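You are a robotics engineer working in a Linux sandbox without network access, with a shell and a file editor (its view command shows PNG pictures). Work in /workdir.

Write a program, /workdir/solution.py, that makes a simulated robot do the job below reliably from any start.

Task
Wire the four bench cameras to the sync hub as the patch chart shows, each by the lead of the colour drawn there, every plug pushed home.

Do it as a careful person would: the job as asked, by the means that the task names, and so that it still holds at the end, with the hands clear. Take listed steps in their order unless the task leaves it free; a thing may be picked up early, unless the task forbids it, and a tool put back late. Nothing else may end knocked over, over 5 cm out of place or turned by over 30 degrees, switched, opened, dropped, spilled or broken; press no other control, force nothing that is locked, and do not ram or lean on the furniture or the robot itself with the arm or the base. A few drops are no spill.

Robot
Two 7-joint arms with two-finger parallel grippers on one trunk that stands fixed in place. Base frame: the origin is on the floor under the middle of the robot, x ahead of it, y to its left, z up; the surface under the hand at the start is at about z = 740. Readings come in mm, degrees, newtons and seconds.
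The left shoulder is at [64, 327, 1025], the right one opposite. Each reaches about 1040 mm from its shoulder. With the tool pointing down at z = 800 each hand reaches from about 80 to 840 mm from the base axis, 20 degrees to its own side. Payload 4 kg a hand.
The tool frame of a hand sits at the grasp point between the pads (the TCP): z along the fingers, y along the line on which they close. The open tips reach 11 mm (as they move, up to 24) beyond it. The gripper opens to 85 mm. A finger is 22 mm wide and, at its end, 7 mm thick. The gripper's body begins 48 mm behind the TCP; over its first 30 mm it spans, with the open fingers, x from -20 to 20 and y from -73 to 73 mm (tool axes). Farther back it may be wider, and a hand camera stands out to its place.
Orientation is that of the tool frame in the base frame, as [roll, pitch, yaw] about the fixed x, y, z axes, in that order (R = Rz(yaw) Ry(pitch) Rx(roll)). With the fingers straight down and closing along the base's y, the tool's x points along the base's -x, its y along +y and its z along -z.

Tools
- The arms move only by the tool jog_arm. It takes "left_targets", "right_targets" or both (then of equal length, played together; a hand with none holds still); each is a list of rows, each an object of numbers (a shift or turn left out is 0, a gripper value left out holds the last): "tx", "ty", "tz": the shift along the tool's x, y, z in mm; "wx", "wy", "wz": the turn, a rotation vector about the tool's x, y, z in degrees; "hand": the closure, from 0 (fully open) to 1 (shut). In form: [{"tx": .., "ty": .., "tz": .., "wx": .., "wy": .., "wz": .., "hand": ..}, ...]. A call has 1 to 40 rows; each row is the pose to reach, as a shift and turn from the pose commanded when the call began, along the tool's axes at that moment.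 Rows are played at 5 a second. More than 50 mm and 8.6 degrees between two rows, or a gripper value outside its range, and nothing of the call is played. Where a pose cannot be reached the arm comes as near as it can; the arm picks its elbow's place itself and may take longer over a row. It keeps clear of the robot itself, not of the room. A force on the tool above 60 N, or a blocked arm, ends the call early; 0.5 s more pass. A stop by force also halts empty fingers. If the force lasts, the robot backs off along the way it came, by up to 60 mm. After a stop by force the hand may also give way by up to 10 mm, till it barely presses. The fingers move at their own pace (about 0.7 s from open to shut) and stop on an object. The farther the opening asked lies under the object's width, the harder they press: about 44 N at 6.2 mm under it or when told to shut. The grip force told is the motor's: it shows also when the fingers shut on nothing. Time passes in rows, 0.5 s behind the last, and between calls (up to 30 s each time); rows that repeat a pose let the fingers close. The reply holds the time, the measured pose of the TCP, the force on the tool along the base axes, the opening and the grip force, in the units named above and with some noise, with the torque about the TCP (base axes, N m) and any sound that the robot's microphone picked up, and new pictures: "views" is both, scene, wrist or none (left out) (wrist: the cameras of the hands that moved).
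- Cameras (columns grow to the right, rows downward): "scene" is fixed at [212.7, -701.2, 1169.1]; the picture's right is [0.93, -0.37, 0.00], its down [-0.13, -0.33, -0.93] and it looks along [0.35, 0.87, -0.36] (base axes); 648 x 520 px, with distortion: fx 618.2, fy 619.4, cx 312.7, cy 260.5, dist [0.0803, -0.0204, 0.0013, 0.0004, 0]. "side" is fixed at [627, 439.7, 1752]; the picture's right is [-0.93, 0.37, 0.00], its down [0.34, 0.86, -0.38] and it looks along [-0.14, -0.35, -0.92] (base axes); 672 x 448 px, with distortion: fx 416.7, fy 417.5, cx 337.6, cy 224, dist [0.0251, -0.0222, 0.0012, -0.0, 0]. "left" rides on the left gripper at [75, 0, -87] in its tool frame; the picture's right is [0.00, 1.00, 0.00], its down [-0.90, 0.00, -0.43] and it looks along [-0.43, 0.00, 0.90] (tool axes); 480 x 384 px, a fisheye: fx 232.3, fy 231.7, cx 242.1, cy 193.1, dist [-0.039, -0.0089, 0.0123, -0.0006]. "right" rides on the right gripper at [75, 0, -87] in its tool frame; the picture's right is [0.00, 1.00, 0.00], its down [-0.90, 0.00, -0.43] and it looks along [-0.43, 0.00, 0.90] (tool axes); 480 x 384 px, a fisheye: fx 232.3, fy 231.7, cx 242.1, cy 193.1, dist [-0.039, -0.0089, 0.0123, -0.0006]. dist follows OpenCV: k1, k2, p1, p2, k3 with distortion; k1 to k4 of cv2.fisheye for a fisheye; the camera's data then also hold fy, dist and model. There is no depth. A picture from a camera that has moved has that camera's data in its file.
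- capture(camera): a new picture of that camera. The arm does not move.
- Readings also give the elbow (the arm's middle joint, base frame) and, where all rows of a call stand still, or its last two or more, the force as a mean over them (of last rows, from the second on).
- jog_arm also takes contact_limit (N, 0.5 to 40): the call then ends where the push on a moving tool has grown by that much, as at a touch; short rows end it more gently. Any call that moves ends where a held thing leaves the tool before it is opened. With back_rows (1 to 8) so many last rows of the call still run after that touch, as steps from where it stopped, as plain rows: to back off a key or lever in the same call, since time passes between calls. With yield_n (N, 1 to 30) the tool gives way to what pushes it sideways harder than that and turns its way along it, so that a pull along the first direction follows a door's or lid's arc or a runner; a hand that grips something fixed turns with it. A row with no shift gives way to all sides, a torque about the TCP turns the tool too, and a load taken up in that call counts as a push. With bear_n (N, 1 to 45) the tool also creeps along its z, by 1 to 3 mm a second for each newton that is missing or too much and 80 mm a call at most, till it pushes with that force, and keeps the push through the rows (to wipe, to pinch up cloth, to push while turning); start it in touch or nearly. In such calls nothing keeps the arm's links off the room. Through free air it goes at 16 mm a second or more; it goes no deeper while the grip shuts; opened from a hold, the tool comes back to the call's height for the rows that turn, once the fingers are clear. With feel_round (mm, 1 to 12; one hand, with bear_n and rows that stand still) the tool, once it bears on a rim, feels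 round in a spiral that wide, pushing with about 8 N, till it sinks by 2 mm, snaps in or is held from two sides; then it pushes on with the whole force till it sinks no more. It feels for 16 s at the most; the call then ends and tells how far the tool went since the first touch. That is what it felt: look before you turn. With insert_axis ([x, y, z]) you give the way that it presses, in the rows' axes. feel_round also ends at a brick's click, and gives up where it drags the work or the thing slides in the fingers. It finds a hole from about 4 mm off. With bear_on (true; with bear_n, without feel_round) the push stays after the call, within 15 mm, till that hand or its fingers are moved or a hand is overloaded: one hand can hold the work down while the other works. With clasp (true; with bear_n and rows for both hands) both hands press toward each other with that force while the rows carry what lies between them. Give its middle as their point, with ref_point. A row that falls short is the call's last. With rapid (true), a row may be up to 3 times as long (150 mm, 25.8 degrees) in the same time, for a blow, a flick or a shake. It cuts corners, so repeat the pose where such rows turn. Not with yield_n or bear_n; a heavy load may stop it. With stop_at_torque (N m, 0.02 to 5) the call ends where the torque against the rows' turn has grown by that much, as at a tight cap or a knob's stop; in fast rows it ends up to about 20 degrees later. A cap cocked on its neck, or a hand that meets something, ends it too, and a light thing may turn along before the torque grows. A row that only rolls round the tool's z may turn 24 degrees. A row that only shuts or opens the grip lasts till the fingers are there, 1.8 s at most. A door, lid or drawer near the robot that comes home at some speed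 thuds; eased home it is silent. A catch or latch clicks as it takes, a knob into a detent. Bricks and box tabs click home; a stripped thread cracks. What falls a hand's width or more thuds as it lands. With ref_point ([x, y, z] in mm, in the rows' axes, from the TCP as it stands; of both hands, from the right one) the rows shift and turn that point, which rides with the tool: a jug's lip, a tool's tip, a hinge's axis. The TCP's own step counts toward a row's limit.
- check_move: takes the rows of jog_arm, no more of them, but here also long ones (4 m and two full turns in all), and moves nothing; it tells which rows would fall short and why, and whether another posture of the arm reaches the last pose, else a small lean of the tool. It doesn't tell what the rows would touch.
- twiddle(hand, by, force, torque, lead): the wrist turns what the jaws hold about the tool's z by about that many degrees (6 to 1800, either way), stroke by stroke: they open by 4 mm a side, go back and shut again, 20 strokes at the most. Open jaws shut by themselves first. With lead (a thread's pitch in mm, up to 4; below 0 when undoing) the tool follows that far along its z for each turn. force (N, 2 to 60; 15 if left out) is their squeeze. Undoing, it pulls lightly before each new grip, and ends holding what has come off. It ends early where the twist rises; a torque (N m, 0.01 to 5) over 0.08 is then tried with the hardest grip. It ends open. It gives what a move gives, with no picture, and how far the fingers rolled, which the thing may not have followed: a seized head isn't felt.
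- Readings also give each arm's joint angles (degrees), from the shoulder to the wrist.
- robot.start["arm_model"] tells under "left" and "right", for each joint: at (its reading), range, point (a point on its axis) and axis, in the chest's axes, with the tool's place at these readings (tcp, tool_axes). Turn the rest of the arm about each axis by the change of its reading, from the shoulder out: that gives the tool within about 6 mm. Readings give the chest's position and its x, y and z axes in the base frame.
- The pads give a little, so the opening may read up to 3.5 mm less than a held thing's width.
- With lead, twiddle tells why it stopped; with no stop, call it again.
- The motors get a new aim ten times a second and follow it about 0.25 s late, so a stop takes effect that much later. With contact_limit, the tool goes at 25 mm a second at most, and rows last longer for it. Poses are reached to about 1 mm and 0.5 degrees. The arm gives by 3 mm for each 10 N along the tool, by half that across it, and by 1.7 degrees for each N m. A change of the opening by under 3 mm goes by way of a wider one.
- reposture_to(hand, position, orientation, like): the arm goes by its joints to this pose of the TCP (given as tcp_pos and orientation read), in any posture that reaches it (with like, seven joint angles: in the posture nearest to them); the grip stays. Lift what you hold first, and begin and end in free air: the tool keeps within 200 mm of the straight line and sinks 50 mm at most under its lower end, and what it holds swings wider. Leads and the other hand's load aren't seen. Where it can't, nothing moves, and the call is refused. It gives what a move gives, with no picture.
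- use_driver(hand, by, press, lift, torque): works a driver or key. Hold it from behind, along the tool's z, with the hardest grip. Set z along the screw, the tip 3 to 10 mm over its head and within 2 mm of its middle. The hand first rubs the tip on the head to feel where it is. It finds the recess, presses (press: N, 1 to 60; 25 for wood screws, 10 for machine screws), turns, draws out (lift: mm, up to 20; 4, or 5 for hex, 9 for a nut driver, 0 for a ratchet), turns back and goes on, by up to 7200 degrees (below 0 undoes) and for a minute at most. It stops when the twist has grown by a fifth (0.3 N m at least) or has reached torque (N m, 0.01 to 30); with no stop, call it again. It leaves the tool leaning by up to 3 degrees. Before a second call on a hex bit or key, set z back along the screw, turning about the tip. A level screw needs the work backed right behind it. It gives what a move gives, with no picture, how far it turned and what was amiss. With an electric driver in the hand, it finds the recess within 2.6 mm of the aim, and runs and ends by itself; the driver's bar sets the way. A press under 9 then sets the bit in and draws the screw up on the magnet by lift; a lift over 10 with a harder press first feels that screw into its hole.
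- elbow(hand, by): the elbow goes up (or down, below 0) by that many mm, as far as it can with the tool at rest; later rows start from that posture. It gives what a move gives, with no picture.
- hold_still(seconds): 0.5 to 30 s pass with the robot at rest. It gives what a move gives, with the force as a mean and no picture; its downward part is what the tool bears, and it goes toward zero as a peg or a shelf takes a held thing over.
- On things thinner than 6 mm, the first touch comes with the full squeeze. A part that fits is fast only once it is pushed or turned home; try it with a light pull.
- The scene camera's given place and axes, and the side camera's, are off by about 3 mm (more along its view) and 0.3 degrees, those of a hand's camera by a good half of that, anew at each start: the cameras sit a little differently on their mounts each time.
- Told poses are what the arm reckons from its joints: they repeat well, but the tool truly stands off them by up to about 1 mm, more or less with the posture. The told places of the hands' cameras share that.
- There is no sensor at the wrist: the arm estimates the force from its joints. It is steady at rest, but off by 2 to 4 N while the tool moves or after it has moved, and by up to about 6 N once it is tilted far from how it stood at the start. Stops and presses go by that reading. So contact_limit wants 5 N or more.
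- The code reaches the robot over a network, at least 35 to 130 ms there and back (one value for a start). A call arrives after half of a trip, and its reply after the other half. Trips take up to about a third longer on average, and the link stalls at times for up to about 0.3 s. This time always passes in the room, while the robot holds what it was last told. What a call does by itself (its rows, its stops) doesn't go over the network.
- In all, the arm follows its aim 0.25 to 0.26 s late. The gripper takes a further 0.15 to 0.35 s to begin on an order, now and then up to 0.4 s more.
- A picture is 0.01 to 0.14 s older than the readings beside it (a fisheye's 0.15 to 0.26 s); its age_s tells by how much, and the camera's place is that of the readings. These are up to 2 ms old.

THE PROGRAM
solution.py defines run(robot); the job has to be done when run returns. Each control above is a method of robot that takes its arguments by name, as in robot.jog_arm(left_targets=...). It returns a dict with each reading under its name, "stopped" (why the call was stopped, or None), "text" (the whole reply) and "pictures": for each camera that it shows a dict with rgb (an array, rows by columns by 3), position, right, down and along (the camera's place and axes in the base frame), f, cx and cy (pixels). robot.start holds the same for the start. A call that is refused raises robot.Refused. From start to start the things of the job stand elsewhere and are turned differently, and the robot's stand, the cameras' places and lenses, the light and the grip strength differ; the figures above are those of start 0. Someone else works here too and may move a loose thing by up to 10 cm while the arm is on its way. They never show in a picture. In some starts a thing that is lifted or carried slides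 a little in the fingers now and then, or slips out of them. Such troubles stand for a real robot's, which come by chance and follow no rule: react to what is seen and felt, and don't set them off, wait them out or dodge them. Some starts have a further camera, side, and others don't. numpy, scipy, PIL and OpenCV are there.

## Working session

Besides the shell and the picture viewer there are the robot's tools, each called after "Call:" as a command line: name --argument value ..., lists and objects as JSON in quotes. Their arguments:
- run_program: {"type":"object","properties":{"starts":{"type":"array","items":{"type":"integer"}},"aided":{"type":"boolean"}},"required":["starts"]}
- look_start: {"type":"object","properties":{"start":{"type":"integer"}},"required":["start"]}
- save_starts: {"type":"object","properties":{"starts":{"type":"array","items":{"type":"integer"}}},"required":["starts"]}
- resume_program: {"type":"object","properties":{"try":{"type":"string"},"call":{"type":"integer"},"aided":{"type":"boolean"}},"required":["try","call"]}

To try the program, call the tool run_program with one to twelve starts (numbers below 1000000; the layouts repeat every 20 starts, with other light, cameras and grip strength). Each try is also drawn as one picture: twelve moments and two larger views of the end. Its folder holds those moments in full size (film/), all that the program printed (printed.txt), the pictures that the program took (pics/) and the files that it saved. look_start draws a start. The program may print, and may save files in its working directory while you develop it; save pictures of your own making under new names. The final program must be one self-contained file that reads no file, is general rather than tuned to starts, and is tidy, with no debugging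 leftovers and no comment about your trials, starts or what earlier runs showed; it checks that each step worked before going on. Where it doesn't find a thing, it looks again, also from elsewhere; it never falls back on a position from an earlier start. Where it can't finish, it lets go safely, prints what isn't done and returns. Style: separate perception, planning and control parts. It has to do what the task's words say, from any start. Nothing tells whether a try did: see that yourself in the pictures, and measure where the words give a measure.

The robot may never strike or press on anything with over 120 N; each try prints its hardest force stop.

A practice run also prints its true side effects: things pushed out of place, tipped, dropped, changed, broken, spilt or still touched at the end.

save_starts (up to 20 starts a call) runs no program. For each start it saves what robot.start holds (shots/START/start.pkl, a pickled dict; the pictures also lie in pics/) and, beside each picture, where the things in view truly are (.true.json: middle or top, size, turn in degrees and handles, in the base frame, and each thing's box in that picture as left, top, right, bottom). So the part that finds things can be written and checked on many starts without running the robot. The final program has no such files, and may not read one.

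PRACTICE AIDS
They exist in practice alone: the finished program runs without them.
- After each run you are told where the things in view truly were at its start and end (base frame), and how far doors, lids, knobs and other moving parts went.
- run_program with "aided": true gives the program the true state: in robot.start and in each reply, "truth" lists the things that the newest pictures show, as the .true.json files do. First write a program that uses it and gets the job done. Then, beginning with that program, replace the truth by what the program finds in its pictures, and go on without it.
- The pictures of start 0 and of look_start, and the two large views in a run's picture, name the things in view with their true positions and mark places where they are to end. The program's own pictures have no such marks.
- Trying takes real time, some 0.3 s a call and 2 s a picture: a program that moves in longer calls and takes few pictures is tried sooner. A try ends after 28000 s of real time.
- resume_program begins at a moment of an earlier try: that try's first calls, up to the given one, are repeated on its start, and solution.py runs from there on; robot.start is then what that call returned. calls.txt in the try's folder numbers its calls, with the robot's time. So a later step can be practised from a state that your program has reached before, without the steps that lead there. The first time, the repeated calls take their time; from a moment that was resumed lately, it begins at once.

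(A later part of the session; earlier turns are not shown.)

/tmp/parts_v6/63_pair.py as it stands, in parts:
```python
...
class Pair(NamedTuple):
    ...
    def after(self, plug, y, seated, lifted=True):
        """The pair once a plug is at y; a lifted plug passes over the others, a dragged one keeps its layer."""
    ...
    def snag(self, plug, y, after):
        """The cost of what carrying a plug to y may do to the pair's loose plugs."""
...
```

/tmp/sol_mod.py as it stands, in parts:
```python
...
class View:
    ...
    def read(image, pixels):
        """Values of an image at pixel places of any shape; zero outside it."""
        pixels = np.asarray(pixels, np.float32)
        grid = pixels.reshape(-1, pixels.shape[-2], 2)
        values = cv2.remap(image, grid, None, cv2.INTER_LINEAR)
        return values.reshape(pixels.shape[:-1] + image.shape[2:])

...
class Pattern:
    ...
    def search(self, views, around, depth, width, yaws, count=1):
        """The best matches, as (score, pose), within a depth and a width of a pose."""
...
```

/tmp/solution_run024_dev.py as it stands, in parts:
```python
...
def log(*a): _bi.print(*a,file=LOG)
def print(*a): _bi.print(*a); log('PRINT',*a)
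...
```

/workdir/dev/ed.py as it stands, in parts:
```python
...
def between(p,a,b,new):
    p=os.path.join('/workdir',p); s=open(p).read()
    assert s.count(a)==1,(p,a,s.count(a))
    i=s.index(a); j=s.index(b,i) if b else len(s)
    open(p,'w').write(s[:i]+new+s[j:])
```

View /workdir/view/a.png

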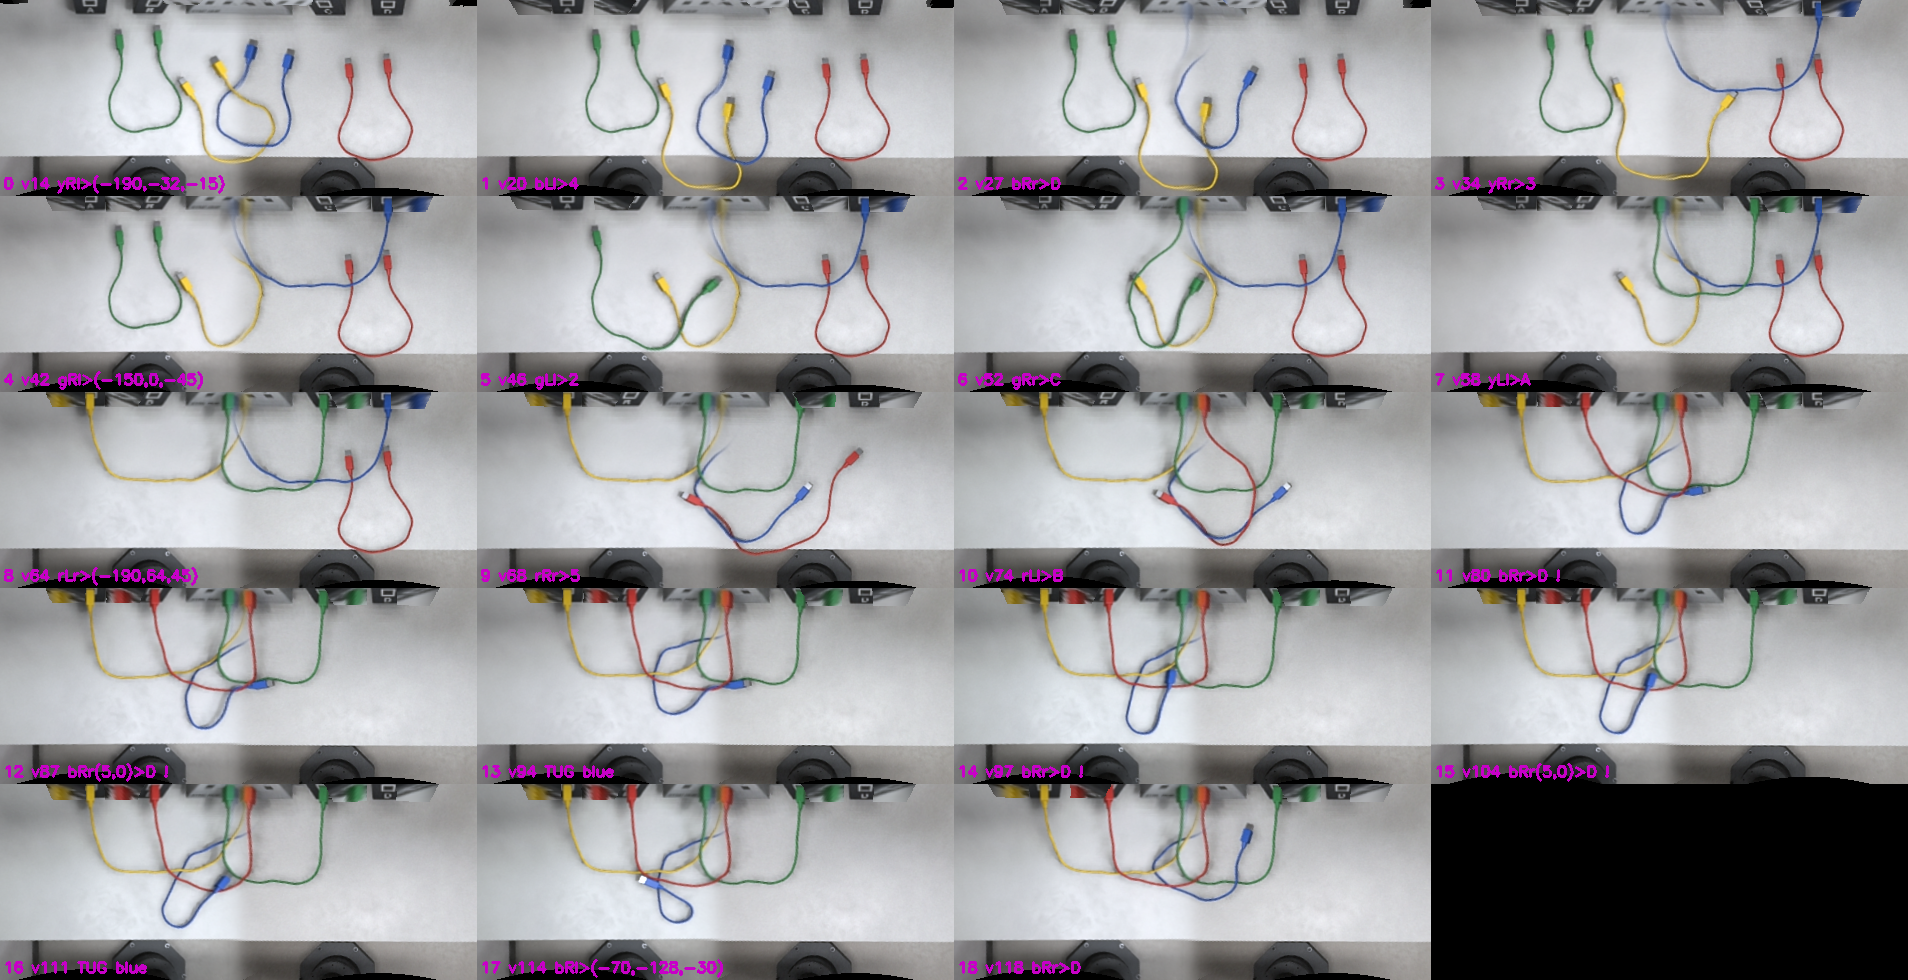

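```bash
cd /workdir/dev; cat > /tmp/e.py <<'E'
from ed import *
between('parts/63_pair.py',"    def snag(self, plug, y, after):","\n\n@lru_cache(maxsize=40000)\ndef pair_snags",
'''    def snag(self, plug, y, after):
        """The cost of the loose plugs that carrying a plug to y may drag, and the seated ones it may pull out."""
        lead, passed = plug // 2, self.passed(plug, y)
        others_seated = all(self.seated[k] for k in range(4) if k // 2 != lead)
        winds = bool(passed) or not after.seated[plug]
        exposure = 0.2 + (6.0 * winds if others_seated else 4.5) + 2.0 * (not self.seated[plug ^ 1])
        pull = min(max((abs(y - self.ys[plug]) - 30) / 120, 0.15 + 0.35 * others_seated), 1)
        caught = after.crossings if after.crossings > 1 else self.upper == 1 - lead and self.crossings < 2
        return exposure * pull * caught + 0.2 * sum(not self.seated[k] for k in passed)
''')
E
PYTHONPATH=. python3 /tmp/e.py; export OMP_NUM_THREADS=1; V=1 python3 t36.py | cut -c1-170; python3 rp.py 024_start129 1 5 | cut -c1-190; python3 rp.py 024_start118 1 2 | cut -c1-190;  python3 rp.py 020_start101 5 7 | cut -c1-190
```

```text
0 27.6 yR>3 gR>(-230,0) gL>2 gR>C bL>4 yL>A rL>(-190,64) rR>5 rL>B bR>D
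1 41.9 yR>(-190,-64) bR>(-190,-224) bL>(-70,-160) yR>3 yL>(-70,224) rL>(-70,96) rR>5 rL>B bL>4 bR>D gL>(-110,352) gR>(-230,-32) gL>2 gR>C yL>A
2 25.0 bL>4 yL>(-70,224) rL>(-150,0) rR>5 rL>B yR>3 bR>D gR>(-190,-64) gL>2 gR>C yL>A
3 26.6 yL>(-70,224) yR>3 bL>4 rL>(-110,64) rR>5 rL>B bR>D gR>(-230,0) gL>2 gR>C yL>A
4 25.5 bL>4 yR>3 rL>(-110,-320) bR>D gR>(-70,-96) gL>2 gR>C yL>A rL>(-110,0) rR>5 rL>B
5 31.1 bL>4 yR>3 rR>(-70,-384) rL>(-110,-320) bR>D rL>(-150,0) rR>5 gR>(-150,320) yL>A rL>B gR>(-230,0) gL>2 gR>C
6 36.6 yR>3 bL>(-110,32) rL>(-190,0) bL>4 bR>D rR>(-70,-256) rR>5 gR>(-190,320) yL>A rL>B gR>(-230,0) gL>2 gR>C
7 23.2 yR>3 bL>4 rR>(-150,-384) rL>(-70,-352) bR>D gR>(-150,0) gL>2 gR>C yL>A rL>(-230,0) rR>5 rL>B
8 27.0 yR>3 bL>4 rR>(-70,-384) rL>(-110,-320) bR>D gR>(-70,-96) gL>2 gR>C yL>A rL>(-110,0) rR>5 rL>B
9 33.9 rR>(-110,-320) bL>4 bR>D yR>3 rL>(-70,-256) gR>(-230,0) gL>2 gR>C yL>A rL>(-190,64) rR>5 rL>B
10 24.4 bL>4 yL>(-230,192) yR>3 rL>(-150,32) rR>5 rL>B bR>D gR>(-230,0) gL>2 gR>C yL>A
11 23.1 yR>3 bL>4 yL>(-70,224) rL>(-110,64) rR>5 rL>B bR>D gR>(-190,-64) gL>2 gR>C yL>A
12 32.1 bR>(-150,-224) yR>3 yL>(-70,192) bL>4 gR>(-110,-64) gL>2 gR>C yL>A rL>(-190,64) rR>5 rL>B bR>D
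13 30.8 yR>3 bL>4 rL>(-150,0) rR>(-70,-160) rL>B rR>5 bR>D gR>(-230,0) gL>2 gR>C yL>A
14 27.2 bL>4 yR>3 gR>(-150,288) rL>(-110,64) rR>5 yL>(-110,224) rL>B bR>D gR>(-190,-64) gL>2 gR>C yL>A
15 22.0 yR>3 bL>4 yL>(-70,256) rL>(-70,96) rR>5 rL>B bR>D gR>(-230,0) gL>2 gR>C yL>A
16 35.5 bL>(-150,-32) bR>(-70,-128) bL>4 yR>3 rL>(-70,-64) rR>(-110,-160) rL>B rR>5 bR>D yL>(-230,192) gR>(-70,-96) gL>2 gR>C yL>A
17 30.8 rR>(-150,-320) bL>4 bR>D rL>(-190,0) yR>3 rR>5 gR>(-230,320) yL>A rL>B gR>(-110,0) gL>2 gR>C
18 33.0 yR>(-190,-64) bL>(-70,64) yR>3 bL>4 gR>(-150,0) gL>2 rR>(-70,-352) rL>(-190,-320) bR>D gR>C yL>A rL>(-230,0) rR>5 rL>B
19 24.3 bL>4 yR>3 yL>(-70,256) rL>(-70,96) rR>5 rL>B bR>D gL>(-110,384) gR>(-230,0) gL>2 gR>C yL>A
0:27.6 1:41.9 2:25.0 3:26.6 4:25.5 5:31.1 6:36.6 7:23.2 8:27.0 9:33.9 10:24.4 11:23.1 12:32.1 13:30.8 14:27.2 15:22.0 16:35.5 17:30.8 18:33.0 19:24.3 | mean 29.08 time 21
1 old bLl>4 yRl>3 rLr>(-190,96,45) rRr>5 rLl>B bRr>D gRl>(-230,0,-45) gLl>2 gRr>C yLl>A 26.2
1 new yRl>3 rLr>(-70,-128,-30) rRr>(-110,-192,-30) yLl>(-230,192,45) rLl>B bLl>4 rRr>5 bRr>D gRl>(-230,0,-45) gLl>2 gRr>C yLl>A 32.2
5 old rLr>(-230,64,45) rRr>5 rLl>B bRr>D gRl>(-230,0,-45) gLl>2 gRr>C yRl>3 yLl>A 20.3
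5 new yRl>3 rLr>(-70,-128,-30) rRr>(-110,-192,-30) rLl>B rRr>5 bRr>D gRl>(-230,0,-45) gLl>2 gRr>C yLl>A 28.4
1 old bLl>4 bRr>D yRl>3 gRl>(-150,0,-45) gLl>2 gRr>C yLl>A rLr>(-190,64,45) rRr>5 rLl>B 25.5
1 new bLl>(-110,32,-15) yRl>3 bLl>4 gRl>(-150,0,-45) gLl>2 rRr>(-70,-352,15) rLr>(-190,-320,45) bRr>D gRr>C yLl>A rLr>(-230,0,45) rRr>5 rLl>B 31.2
2 old bRr>D yRl>3 gRl>(-150,0,-45) gLl>2 gRr>C yLl>A rLr>(-190,64,45) rRr>5 rLl>B 23.4
2 new rRr>(-70,-352,15) rLr>(-190,-320,45) bRr>D yRl>3 gRl>(-150,0,-45) gLl>2 gRr>C yLl>A rLr>(-230,0,45) rRr>5 rLl>B 32.2
5 old rLl>B bRr>D yRl>(-230,-32,-45) gRl>(-110,0,-45) gLl>2 gRr>C yRl>3 yLl>A 24.9
5 new yRl>(-110,-32,-15) rLl>(-230,64,45) yRl>3 bRr>D gRl>(-70,224,-15) gRl>(-150,320,-45) yLl>A gRl>(-150,0,-45) gLl>2 gRr>C rLl>B 48.9
7 old yRl>(-230,-32,-45) gRl>(-110,0,-45) gLl>2 gRr>C yRl>3 yLl>A 19.5
7 new yRl>(-230,-32,-45) gRl>(-110,0,-45) gLl>2 gRr>C yRl>3 yLl>A 58.3
```

```bash
cd /workdir/dev; cat > t41.py <<'E'
import glob,re,collections
SY={'A':310,'B':190,'C':-190,'D':-310,'2':51,'3':17,'4':-17,'5':-51}
SK={'y':'A3','r':'B5','g':'2C','b':'4D'}
rows=[]
for f in sorted(glob.glob('../runs/01[469]_start*/log.txt')+glob.glob('../runs/02[046789]_start*/log.txt')+glob.glob('../runs/03*_start*/log.txt')):
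    run=f.split('/')[2]
    for blk in open(f).read().split('\nSCENE ')[1:]:
        L=blk.split('\n'); sc={}
        for m in re.finditer(r'(\w):(\S+)\|(\S+)',L[0].split('cover')[0]):
            sc[m[1]]=[(0,SY[SK[m[1]][k]],True) if m[2+k]=='*' else (*map(int,m[2+k].split(',')[:2]),False) for k in (0,1)]
        if not L[1].startswith('PAIRS') or '\nTUG' in blk or not re.search(r'advance \w+ -?\d',blk): continue
        mv=L[2].split()[1]; c=mv[0]; e='LR'.index(mv[1]); t=mv.split('>')[1]; y=SY.get(t) or int(t[1:-1].split(',')[1])
        F=max([max(abs(float(a)) for a in m.split()[:2]) for l in L if 'contact_limit' not in l for m in re.findall(r'F \[([^]]*)\]',l)]+[0])
        for p in L[1].split()[1:]:
            if c not in p[:2]: continue
            o=p[:2].replace(c,''); n=int(p[2]); up=p[3:]
            if not all(s[2] for s in sc[o]) or not (up==o or n>1): continue
            y0=sc[c][e][1]; passed=sum((s[1]>y0)!=(s[1]>y) for s in sc[o])
            rows.append(((c+mv[1]+'>'+(t if t in SY else 'spot'),o,p[2:],'own seated' if sc[c][1-e][2] else 'own loose',passed),run[9:],'pop' in blk,F,sc[c][e][:2]))
G=collections.defaultdict(list)
for k,*r in rows: G[k].append(r)
for k,v in sorted(G.items(),key=lambda kv:(kv[0][4],kv[0])):
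    if k[4] or 'spot' in k[0] or any(r[1] for r in v): print(*k,'n',len(v),'pops',[(r[0],r[3]) for r in v if r[1]],'F>4',[(r[0],r[2]) for r in v if r[2]>4])
print('others',sum(len(v) for k,v in G.items() if not k[4] and 'spot' not in k[0]))
E
python3 t41.py; grep -l "heard.*pop" ../runs/01[469]*/log.txt ../runs/02[04]*/log.txt | cut -d/ -f3 | tr '\n' ' '
```

```text
bR>spot g 0g own seated 0 n 1 pops [] F>4 []
rL>spot b 0b own loose 0 n 2 pops [] F>4 []
yL>spot b 0b own seated 0 n 1 pops [] F>4 []
yL>spot b 1b own loose 0 n 1 pops [] F>4 []
yL>spot b 2y own seated 0 n 1 pops [] F>4 []
yL>spot r 0r own seated 0 n 1 pops [] F>4 []
yL>spot r 2y own seated 0 n 1 pops [] F>4 []
yR>spot b 1b own loose 0 n 1 pops [('101', (-112, -108))] F>4 []
bL>4 r 0r own seated 1 n 2 pops [] F>4 []
bR>D g 0g own seated 1 n 17 pops [] F>4 []
bR>D g 2b own seated 1 n 1 pops [] F>4 [('118', 5.3)]
bR>spot g 0g own seated 1 n 1 pops [] F>4 []
bR>spot g 1g own seated 1 n 1 pops [] F>4 []
bR>spot r 0r own seated 1 n 1 pops [] F>4 []
gR>spot y 0y own loose 1 n 5 pops [] F>4 []
rL>spot b 0b own loose 1 n 3 pops [('78', (-102, -232)), ('118', (-106, -232))] F>4 []
rL>spot b 1b own loose 1 n 1 pops [] F>4 []
rR>5 b 0b own loose 1 n 2 pops [] F>4 [('126', 4.5)]
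rR>5 b 2r own loose 1 n 1 pops [] F>4 []
rR>spot b 0b own loose 1 n 1 pops [] F>4 []
yL>A r 0r own seated 1 n 24 pops [('129', (-110, 76))] F>4 [('45', 4.4), ('129', 11.3), ('132', 4.4)]
yL>A r 2y own seated 1 n 2 pops [] F>4 []
yL>spot r 0r own seated 1 n 2 pops [] F>4 []
yR>3 b 1b own loose 1 n 5 pops [] F>4 []
yR>3 g 1g own loose 1 n 1 pops [] F>4 []
yR>3 r 1r own loose 1 n 1 pops [] F>4 []
yR>spot r 1r own loose 1 n 1 pops [('101', (-112, -108))] F>4 []
others 115
016_start75 016_start78 020_start101 024_start118 024_start129 
```

```bash
cd /workdir/dev; cat > /tmp/e.py <<'E'
from ed import *
between('parts/63_pair.py',"        lead, passed = plug // 2, self.passed(plug, y)\n        others_seated","        caught = after",
'''        lead, passed, mate_loose = plug // 2, self.passed(plug, y), not self.seated[plug ^ 1]
        exposure = 0.2 + 2.0 * mate_loose
        if not all(self.seated[k] for k in range(4) if k // 2 != lead):
            exposure += 4.5
        elif passed or not after.seated[plug]:
            exposure += 0.8 + 4.2 * mate_loose
        pull = min(max((abs(y - self.ys[plug]) - 30) / 120, 0.15), 1)
''')
E
PYTHONPATH=. python3 /tmp/e.py; export OMP_NUM_THREADS=1; V=1 python3 t36.py | cut -c1-170; python3 rp.py 024_start129 1 5 | grep new | cut -c1-190; python3 rp.py 024_start118 1 2 | grep new | cut -c1-190; cd ..; dev/sum.sh 024_start126 | cut -c1-150
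```

```text
0 21.0 yR>3 gR>(-230,0) gL>2 gR>C yL>A bL>4 rL>(-190,64) rR>5 rL>B bR>D
1 42.0 yR>(-190,-64) bL>4 bR>(-190,-224) rL>(-150,64) rR>5 rL>B bR>D yR>(-230,-32) gR>(-110,0) gL>2 gR>C yR>3 yL>A
2 22.0 bL>4 yR>3 rL>(-70,-64) rR>(-150,-160) rL>B rR>5 bR>D gR>(-70,64) gL>(-230,128) gR>C gL>2 yL>A
3 23.8 yR>3 bL>4 rL>(-150,64) rR>5 rL>B bR>D gR>(-230,0) yL>(-230,96) gL>2 gR>C yL>A
4 23.4 bL>4 yR>3 gR>(-70,-64) gL>2 gR>C yL>A rL>(-110,0) rR>5 rL>B bR>D
5 26.9 bR>(-70,-192) bL>(-70,-96) yR>3 bL>4 rL>(-230,32) rR>5 rL>B bR>D gR>(-150,320) yL>A gR>(-230,0) gL>2 gR>C
6 34.1 yR>3 bL>(-110,32) rL>(-190,0) bL>4 bR>D rR>(-190,-288) rR>5 rL>B gR>(-70,64) gL>(-230,128) gR>C gL>2 yL>A
7 23.2 yR>3 bL>4 rR>(-150,-384) rL>(-70,-352) bR>D gR>(-150,0) gL>2 gR>C yL>A rL>(-230,0) rR>5 rL>B
8 23.2 yR>3 bL>4 rL>(-150,0) rR>5 rL>B bR>D gR>(-70,-96) gL>2 gR>C yL>A
9 30.0 bR>(-190,-192) bL>(-150,-64) yR>3 bL>4 rL>(-190,96) rR>5 rL>B bR>D gR>(-230,0) gL>2 gR>C yL>A
10 23.4 bL>4 yR>3 yL>(-150,192) gR>(-70,-64) gL>2 gR>C yL>A rL>(-110,0) rR>5 rL>B bR>D
11 18.8 yR>3 bL>4 gR>(-70,-64) gL>2 gR>C yL>A rL>(-70,96) rR>5 rL>B bR>D
12 32.1 bR>(-150,-224) yR>3 yL>(-70,192) bL>4 gR>(-110,-64) gL>2 gR>C yL>A rL>(-190,64) rR>5 rL>B bR>D
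13 20.1 yR>3 bL>4 rL>(-70,64) rR>5 rL>B bR>D gR>(-230,0) gL>2 gR>C yL>A
14 22.5 bL>4 yR>3 gR>(-150,288) gR>(-110,-64) gL>2 gR>C yL>A rL>(-230,64) rR>5 rL>B bR>D
15 21.7 yR>3 bL>4 gR>(-70,64) gL>(-150,96) gR>C gL>2 yL>A rL>(-70,96) rR>5 rL>B bR>D
16 31.0 bL>(-150,-32) bR>(-70,-128) bL>4 yR>3 rL>(-70,64) rR>5 rL>B bR>D gR>(-190,-64) gL>2 gR>C yL>A
17 27.5 bR>(-110,-224) bL>4 yR>3 rL>(-70,64) rR>5 rL>B bR>D gR>(-70,64) gL>(-230,128) gR>C gL>2 yL>A
18 32.4 yR>(-190,-64) bL>(-70,64) yR>3 bL>4 gR>(-150,0) gL>2 gR>C rR>(-150,-288) rL>(-70,96) rR>5 rL>B bR>D yL>A
19 24.2 bL>4 yR>3 yL>(-70,256) rL>(-70,96) rR>5 rL>B bR>D gL>(-110,384) gR>(-230,0) gL>2 gR>C yL>A
0:21.0 1:42.0 2:22.0 3:23.8 4:23.4 5:26.9 6:34.1 7:23.2 8:23.2 9:30.0 10:23.4 11:18.8 12:32.1 13:20.1 14:22.5 15:21.7 16:31.0 17:27.5 18:32.4 19:24.2 | mean 26.17 time 18
1 new bLl>4 yRl>3 rLr>(-190,96,45) rRr>5 rLl>B bRr>D gRl>(-230,0,-45) gLl>2 gRr>C yLl>A 27.0
5 new yRl>3 rLr>(-190,96,45) rRr>5 rLl>B bRr>D gRl>(-230,0,-45) gLl>2 gRr>C yLl>A 21.3
1 new bLl>4 bRr>D yRl>3 gRl>(-150,0,-45) gLl>2 gRr>C yLl>A rRr>(-70,-352,15) rLr>(-230,0,45) rRr>5 rLl>B 28.2
2 new bRr>D yRl>3 gRl>(-150,0,-45) gLl>2 gRr>C yLl>A rRr>(-70,-352,15) rLr>(-230,0,45) rRr>5 rLl>B 26.1
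0 y:-67,128,24|-31,55,21 r:-118,-228,-22|-140,-324,-28 g:-116,362,8|-107,282,6 b:-144,1,28|-118,-74,28 [] yb0b rb2r => yRl>3
1 y:-67,127,23|* r:-119,-228,-22|-140,-324,-28 g:-116,361,8|-107,281,6 b:-154,8,32|-118,-74,28 [] yb0b rb2r => rLr>(-230,0,45)
2 y:-66,127,23|* r:-228,-7,50|-140,-325,-31 g:-116,361,7|-107,281,6 b:-149,5,35|-118,-74,27 [rL<y0.3] yb0b rb1b => bLl>4
3 y:-66,127,23|* r:-79,8,47|-143,-325,-52 g:-116,361,8|-107,281,6 b:*|-60,-92,10 [rL<y0.2] yb0b rb0b => bRr>D
4 y:-66,127,22|* r:-96,31,68|-143,-325,-52 g:-116,361,8|-107,281,6 b:** [] yr1y yb0b rb0b => gRl(-5,0)>(-190,320,-45)
5 y:-67,128,23|* r:-96,31,68|-143,-325,-52 g:-121,356,-35|-186,321,-40 b:** [] yr1y yb0b rb0b => rLl>(-150,32,45)
6 y:-67,128,23|* r:-103,-5,61|-139,-324,-39 g:-121,356,-35|-185,321,-40 b:** [rL<y1.0, rL<b0.4] yr2r yb0b rb0b => rLl>(-70,64,45)
7 y:-67,127,23|* r:-67,55,63|-140,-327,-63 g:-121,356,-35|-186,321,-39 b:** [] yr1y yb0b rb0b => yLl>A
     TUG red ('right', (-189, -66, 41), (-257, -125, 41))
8 y:-67,127,22|* r:-113,-15,60|-135,-321,-37 g:-121,356,-35|-186,321,-40 b:** [rL<y0.6, rL<b0.0] yr0y yb0b rb0b => yLl>A
9 y:** r:-122,39,77|-134,-322,-38 g:-121,356,-35|-185,321,-40 b:** [rL<y0.5] yr1y yb0b rb0b => rRr>5
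10 y:** r:-122,43,78|* g:-121,356,-35|-186,321,-39 b:** [rL<y0.5] yr1y yb0b rb1r => rLl>B
11 y:** r:** g:-121,356,-35|-185,321,-40 b:** [] yr1y yb0b rb1r => gRl(5,0)>(-190,0,-45)
12 y:** r:** g:-124,354,48|-191,2,-50 b:** [] yr1y yb0b rg1 rb1r => gLl>2
13 y:** r:** g:*|-180,-35,-54 b:** [] yr1y yg1g yb0b rg0g rb1r gb1 => gRr>C
     ! All four cameras are wired as the chart shows.
```

```bash
cd /workdir; ls; ls parts dev; wc -l parts/*.py; cat dev/build.sh; cat dev/sum.sh
```

```text
__pycache__
dev
parts
pics
runs
shots
solution.py
start0
view
dev:
ba0.py
build.sh
ctl0.py
dbg_save.py
ed.py
emb.py
fake.py
fin.py
geo.py
hubs.pkl
kin0.py
lib.py
m.py
mkresume.py
mont.py
picks.pkl
picks.py
rough7.pkl
rp.py
sc.py
sum.sh
t1.py
t10.py
t11.py
t12.py
t13.py
t14.py
t15.py
t16.py
t17.py
t18.py
t19.py
t2.py
t20.py
t21.py
t22.py
t23.py
t24.py
t25.py
t26.py
t27.py
t28.py
t29.py
t3.py
t30.py
t31.py
t32.py
t33.py
t34.py
t35.py
t36.py
t37.py
t38.py
t39.py
t4.py
t40.py
t41.py
t5.py
t6.py
t7.py
t8.py
t9.py
tex.py
truth.py
x_cal.py
x_common.py
x_job0.py
x_survey.py
x_tol.py

parts:
10_geometry.py
20_view.py
30_fixtures.py
40_calib.py
50_leads.py
60_plan.py
63_pair.py
65_order.py
67_tug.py
70_arm.py
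75_hand.py
80_job.py
   122 parts/10_geometry.py
   156 parts/20_view.py
   175 parts/30_fixtures.py
   109 parts/40_calib.py
   258 parts/50_leads.py
    92 parts/60_plan.py
    96 parts/63_pair.py
   308 parts/65_order.py
   103 parts/67_tug.py
   127 parts/70_arm.py
   208 parts/75_hand.py
   348 parts/80_job.py
  2102 total
#!/bin/bash
# usage: build.sh [extra files...]
cd /workdir; cat parts/*.py "$@" > solution.py; python3 -m py_compile solution.py && wc -l solution.py
#!/bin/bash
# compact step list: scene -> first move, setbacks
awk '/^SCENE/{s=$0; sub(/^SCENE /,"",s); gsub(/cover |\x27/,"",s); gsub(/\*\|\*/,"**",s)} /^PAIRS/{p=$0; sub(/^PAIRS/,"",p)} /^PLAN/{print n++, s p, "=>", $2} /^TUG/{print "    ",$0} /^PRINT/{sub(/^PRINT (Setback: )?/,""); print "     !",$0} /pop/{print "     pop"} /thud/{print "     thud"}' /workdir/runs/$1/log.txt | cut -c1-190
```

```bash
cd /workdir; cat parts/60_plan.py parts/63_pair.py
```

```text
# ======================================================================================
# Planning: reach and grips
# ======================================================================================

ELBOW_ROOM = 530.0  # how far to the side of the hub an elbow may go
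ZONE = 130.0  # how far beyond the hub's middle a hand may go
HOVER = 75.0  # how far above a plug a hand stops to look at it


class Reach:
    """Which tool poses an arm reaches with its elbow up, and how far out the elbow has to go."""

    def __init__(self, start, side):
        model = start["arm_model"][side]
        chest = Pose(np.array(start["chest position"], float), np.array(start["chest axes"], float).T)
        self.sign = SIDES[side]
        self.shoulder, elbow, wrist = chest.world(model["point"])[1::2]
        self.upper, self.fore = np.linalg.norm(elbow - self.shoulder), np.linalg.norm(wrist - elbow)
        self.hand = np.linalg.norm(chest.world(model["tcp"]) - wrist)

    def elbow_out(self, tool):
        """The least distance of the elbow to the arm's own side; infinite if out of reach."""
        wrist = tool.world([0, 0, -self.hand])
        length = np.linalg.norm(wrist - self.shoulder)
        if not 270 < length < self.upper + self.fore - 22:
            return np.inf
        axis = (wrist - self.shoulder) / length
        along = (self.upper ** 2 - self.fore ** 2 + length ** 2) / (2 * length)
        up = unit(UP - axis * axis[2])
        swing = np.radians(np.arange(0, 71, 2.5))[:, None]
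        elbows = self.shoulder + along * axis + np.sqrt(self.upper ** 2 - along ** 2) * (
            np.cos(swing) * up + np.sin(swing) * self.sign * np.cross(up, axis))
        forearm = unit(wrist - elbows) @ tool.R
        roll = np.degrees(np.arctan2(-self.sign * forearm[:, 1], -forearm[:, 0])) % 360
        within_limits = (roll > 10) & (roll < 220) & (forearm[:, 2] > np.cos(np.radians(110)))
        return (self.sign * elbows[within_limits, 1]).min(initial=np.inf)

    def reaches(self, hub, *tools):
        return all(self.elbow_out(tool) - self.sign * hub.p[1] < ELBOW_ROOM for tool in tools)


class Obstacles:
    """The fronts of the fixtures and the plugs in their sockets, for a hand that comes from above."""

    def __init__(self, bench, camera_ys, seated_ys):
        columns = [(0, y, 70) for y in range(-112, 113, 8)]
        columns += [(x, y + side, top) for y in camera_ys for side in range(-32, 33, 8)
                    for x, top in ((0, 62), (25, 142))]
        columns += [(x, y + side, 49) for y in seated_ys for side in (-7, 7) for x in range(-48, 0, 8)]
        self.points = bench.frame.world([(x, y, z) for x, y, top in columns for z in range(top, 0, -10)])

    def clear_of(self, tool, opening):
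        points = tool.local(self.points)
        depth = np.interp(points[:, 2], [-20, -5], [21, FINGER_WIDTH / 2 + 1])
        width = opening / 2 + np.interp(points[:, 2], [-48, -12, FINGER_REACH], [48, 28, FINGER_THICKNESS + 2])
        in_gripper = (np.abs(points[:, 0]) < depth) & (np.abs(points[:, 1]) < width)
        return not (in_gripper | (np.linalg.norm(points - CAMERA_IN_TOOL, axis=1) < 40)).any()


@dataclass(frozen=True)
class Grip:
    """How the fingers take a plug: leaning by tilt, and askew of it till they have closed."""

    tilt: float = 15.0
    askew: float = 0.0

    @property
    def tool(self):
        """The tool's pose in the frame of the held plug, with the tips just off the table."""
        sin, cos = np.sin(np.radians(self.tilt)), np.cos(np.radians(self.tilt))
        back = 3.0 + 0.15 * abs(15 - self.tilt) + FINGER_REACH * sin + FINGER_WIDTH / 2 * cos
        up = 1.5 + FINGER_REACH * cos + FINGER_WIDTH / 2 * abs(sin) - BODY_HEIGHT / 2
        return Pose(np.array([-back, 0, up]), tool_axes(0, self.tilt))

    @property
    def opening(self):
        return 26.0 + 0.35 * abs(self.askew)

    def on(self, plug):
        """The tool's pose for taking a plug."""
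        middle = plug.shifted(x=-BODY_LENGTH / 2)
        return Pose.level(middle.p, plug.yaw + self.askew).shifted(x=BODY_LENGTH / 2) @ self.tool

    def with_room(self, plug, obstacles, reach, bench):
        """This grip, or one turned askew as far as it takes to clear the obstacles; None if none does."""
        for grip in (self, *(replace(self, askew=askew) for askew in (0, 8, -8, 16, -16, 24, -24))):
            tool = grip.on(plug)
            if obstacles.clear_of(tool, grip.opening) and (grip is self or reach.reaches(bench.frame, tool)):
                return grip
        return None


# ======================================================================================
# Planning: how two leads lie on one another
# ======================================================================================


class Pair(NamedTuple):
    """Two leads, 0 and 1, with the plugs 0, 1 and 2, 3: where along the bench these are, and the tangle.

    The tangle is Conway's fraction of the two cables. It begins as 0/1 for leads side by side and
    changes whenever a plug passes one of the other lead. upper is the lead that lies on the other.
    """

    ys: tuple
    seated: tuple = (False,) * 4
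    tangle: tuple = (0, 1)
    upper: int = None

    TOUCH = 90  # leads whose plugs are farther apart than this don't touch

    @staticmethod
    def seen(ys, seated, uppers):
        """From the upper lead at each crossing, beginning with the one farthest from the plugs."""
        left = int(sum(ys[2:]) > sum(ys[:2]))
        twists = sum((-1) ** k * (1 if upper == left else -1) for k, upper in enumerate(uppers))
        a, b, c, d = (y + (3 - k) / 10 for k, y in enumerate(sorted(ys, reverse=True)))
        places = (a, c, b, d) if twists % 2 else (a, b, c, d)
        pair = Pair(places[2 * left:] + places[:2 * left], seated, (twists, 1), uppers[-1] if uppers else None)
        return pair.now(ys, seated)

    @property
    def crossings(self):
        """How many crossings no sliding of the cables can take out."""
        return sum(map(abs, self.tangle)) - 1

    @property
    def gap(self):
        return max(min(self.ys[:2]) - max(self.ys[2:]), min(self.ys[2:]) - max(self.ys[:2]))

    def passed(self, plug, y):
        """The other lead's plugs that a plug passes on its way to y, in that order."""
        between = [k for k in range(4) if k // 2 != plug // 2 and (self.ys[k] > self.ys[plug]) != (self.ys[k] > y)]
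        return sorted(between, key=lambda k: abs(self.ys[k] - self.ys[plug]))

    def after(self, plug, y, seated, lifted=True):
        """The pair once a plug is at y; a lifted plug passes over the others, a dragged one keeps its layer."""
        (p, q), lead = self.tangle, plug // 2
        y -= (plug + 1) / 100  # no two plugs are ever exactly abreast
        rightward = 1 if y < self.ys[plug] else -1
        over = rightward if lifted or self.upper == lead else -rightward
        passed = self.passed(plug, y)
        for k in passed:
            in_middle = sum(self.ys[other] > self.ys[k] for other in range(4) if other != plug) == 1
            ways = [(p + sign * q, q) if in_middle else (p, q - sign * p) for sign in (over, -over)]
            p, q = ways[0] if lifted else min(ways, key=lambda way: abs(way[0]) + abs(way[1]))
        pair = Pair(put(self.ys, plug, y), put(self.seated, plug, seated), (p, q), self.upper)
        if pair.crossings == 1:
            first = int(max(pair.ys[2:]) > max(pair.ys[:2]))
            return pair._replace(upper=first if p * q > 0 else 1 - first)
        if pair.gap > self.TOUCH and lifted:
            return pair._replace(upper=None)
        return pair._replace(upper=lead) if lifted and passed else pair

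    def now(self, ys, seated, lifted=None):
        """The pair with its plugs where they are found, after one of them may have been lifted."""
        pair = self
        for plug in sorted(range(4), key=lambda k: k != lifted):
            pair = pair.after(plug, ys[plug], seated[plug], plug == lifted)
        return pair

    def snag(self, plug, y, after):
        """The cost of the loose plugs that carrying a plug to y may drag, and the seated ones it may pull out."""
        lead, passed, mate_loose = plug // 2, self.passed(plug, y), not self.seated[plug ^ 1]
        exposure = 0.2 + 2.0 * mate_loose
        if not all(self.seated[k] for k in range(4) if k // 2 != lead):
            exposure += 4.5
        elif passed or not after.seated[plug]:
            exposure += 0.8 + 4.2 * mate_loose
        pull = min(max((abs(y - self.ys[plug]) - 30) / 120, 0.15), 1)
        caught = after.crossings if after.crossings > 1 else self.upper == 1 - lead and self.crossings < 2
        return exposure * pull * caught + 0.2 * sum(not self.seated[k] for k in passed)


@lru_cache(maxsize=40000)
def pair_snags(pair, goals):
    """The least cost in snags of taking a pair's loose plugs straight to their goals."""
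    return min((sum(pair_step(pair, goals, plug, goals[plug], True)[1:])
                for plug in range(4) if not pair.seated[plug]), default=0.0)


@lru_cache(maxsize=40000)
def pair_step(pair, goals, plug, y, seated):
    """The pair after a move, the cost in snags of that move, and that of the rest."""
    after = pair.after(plug, y, seated)
    return after, pair.snag(plug, y, after), pair_snags(after, goals)
```

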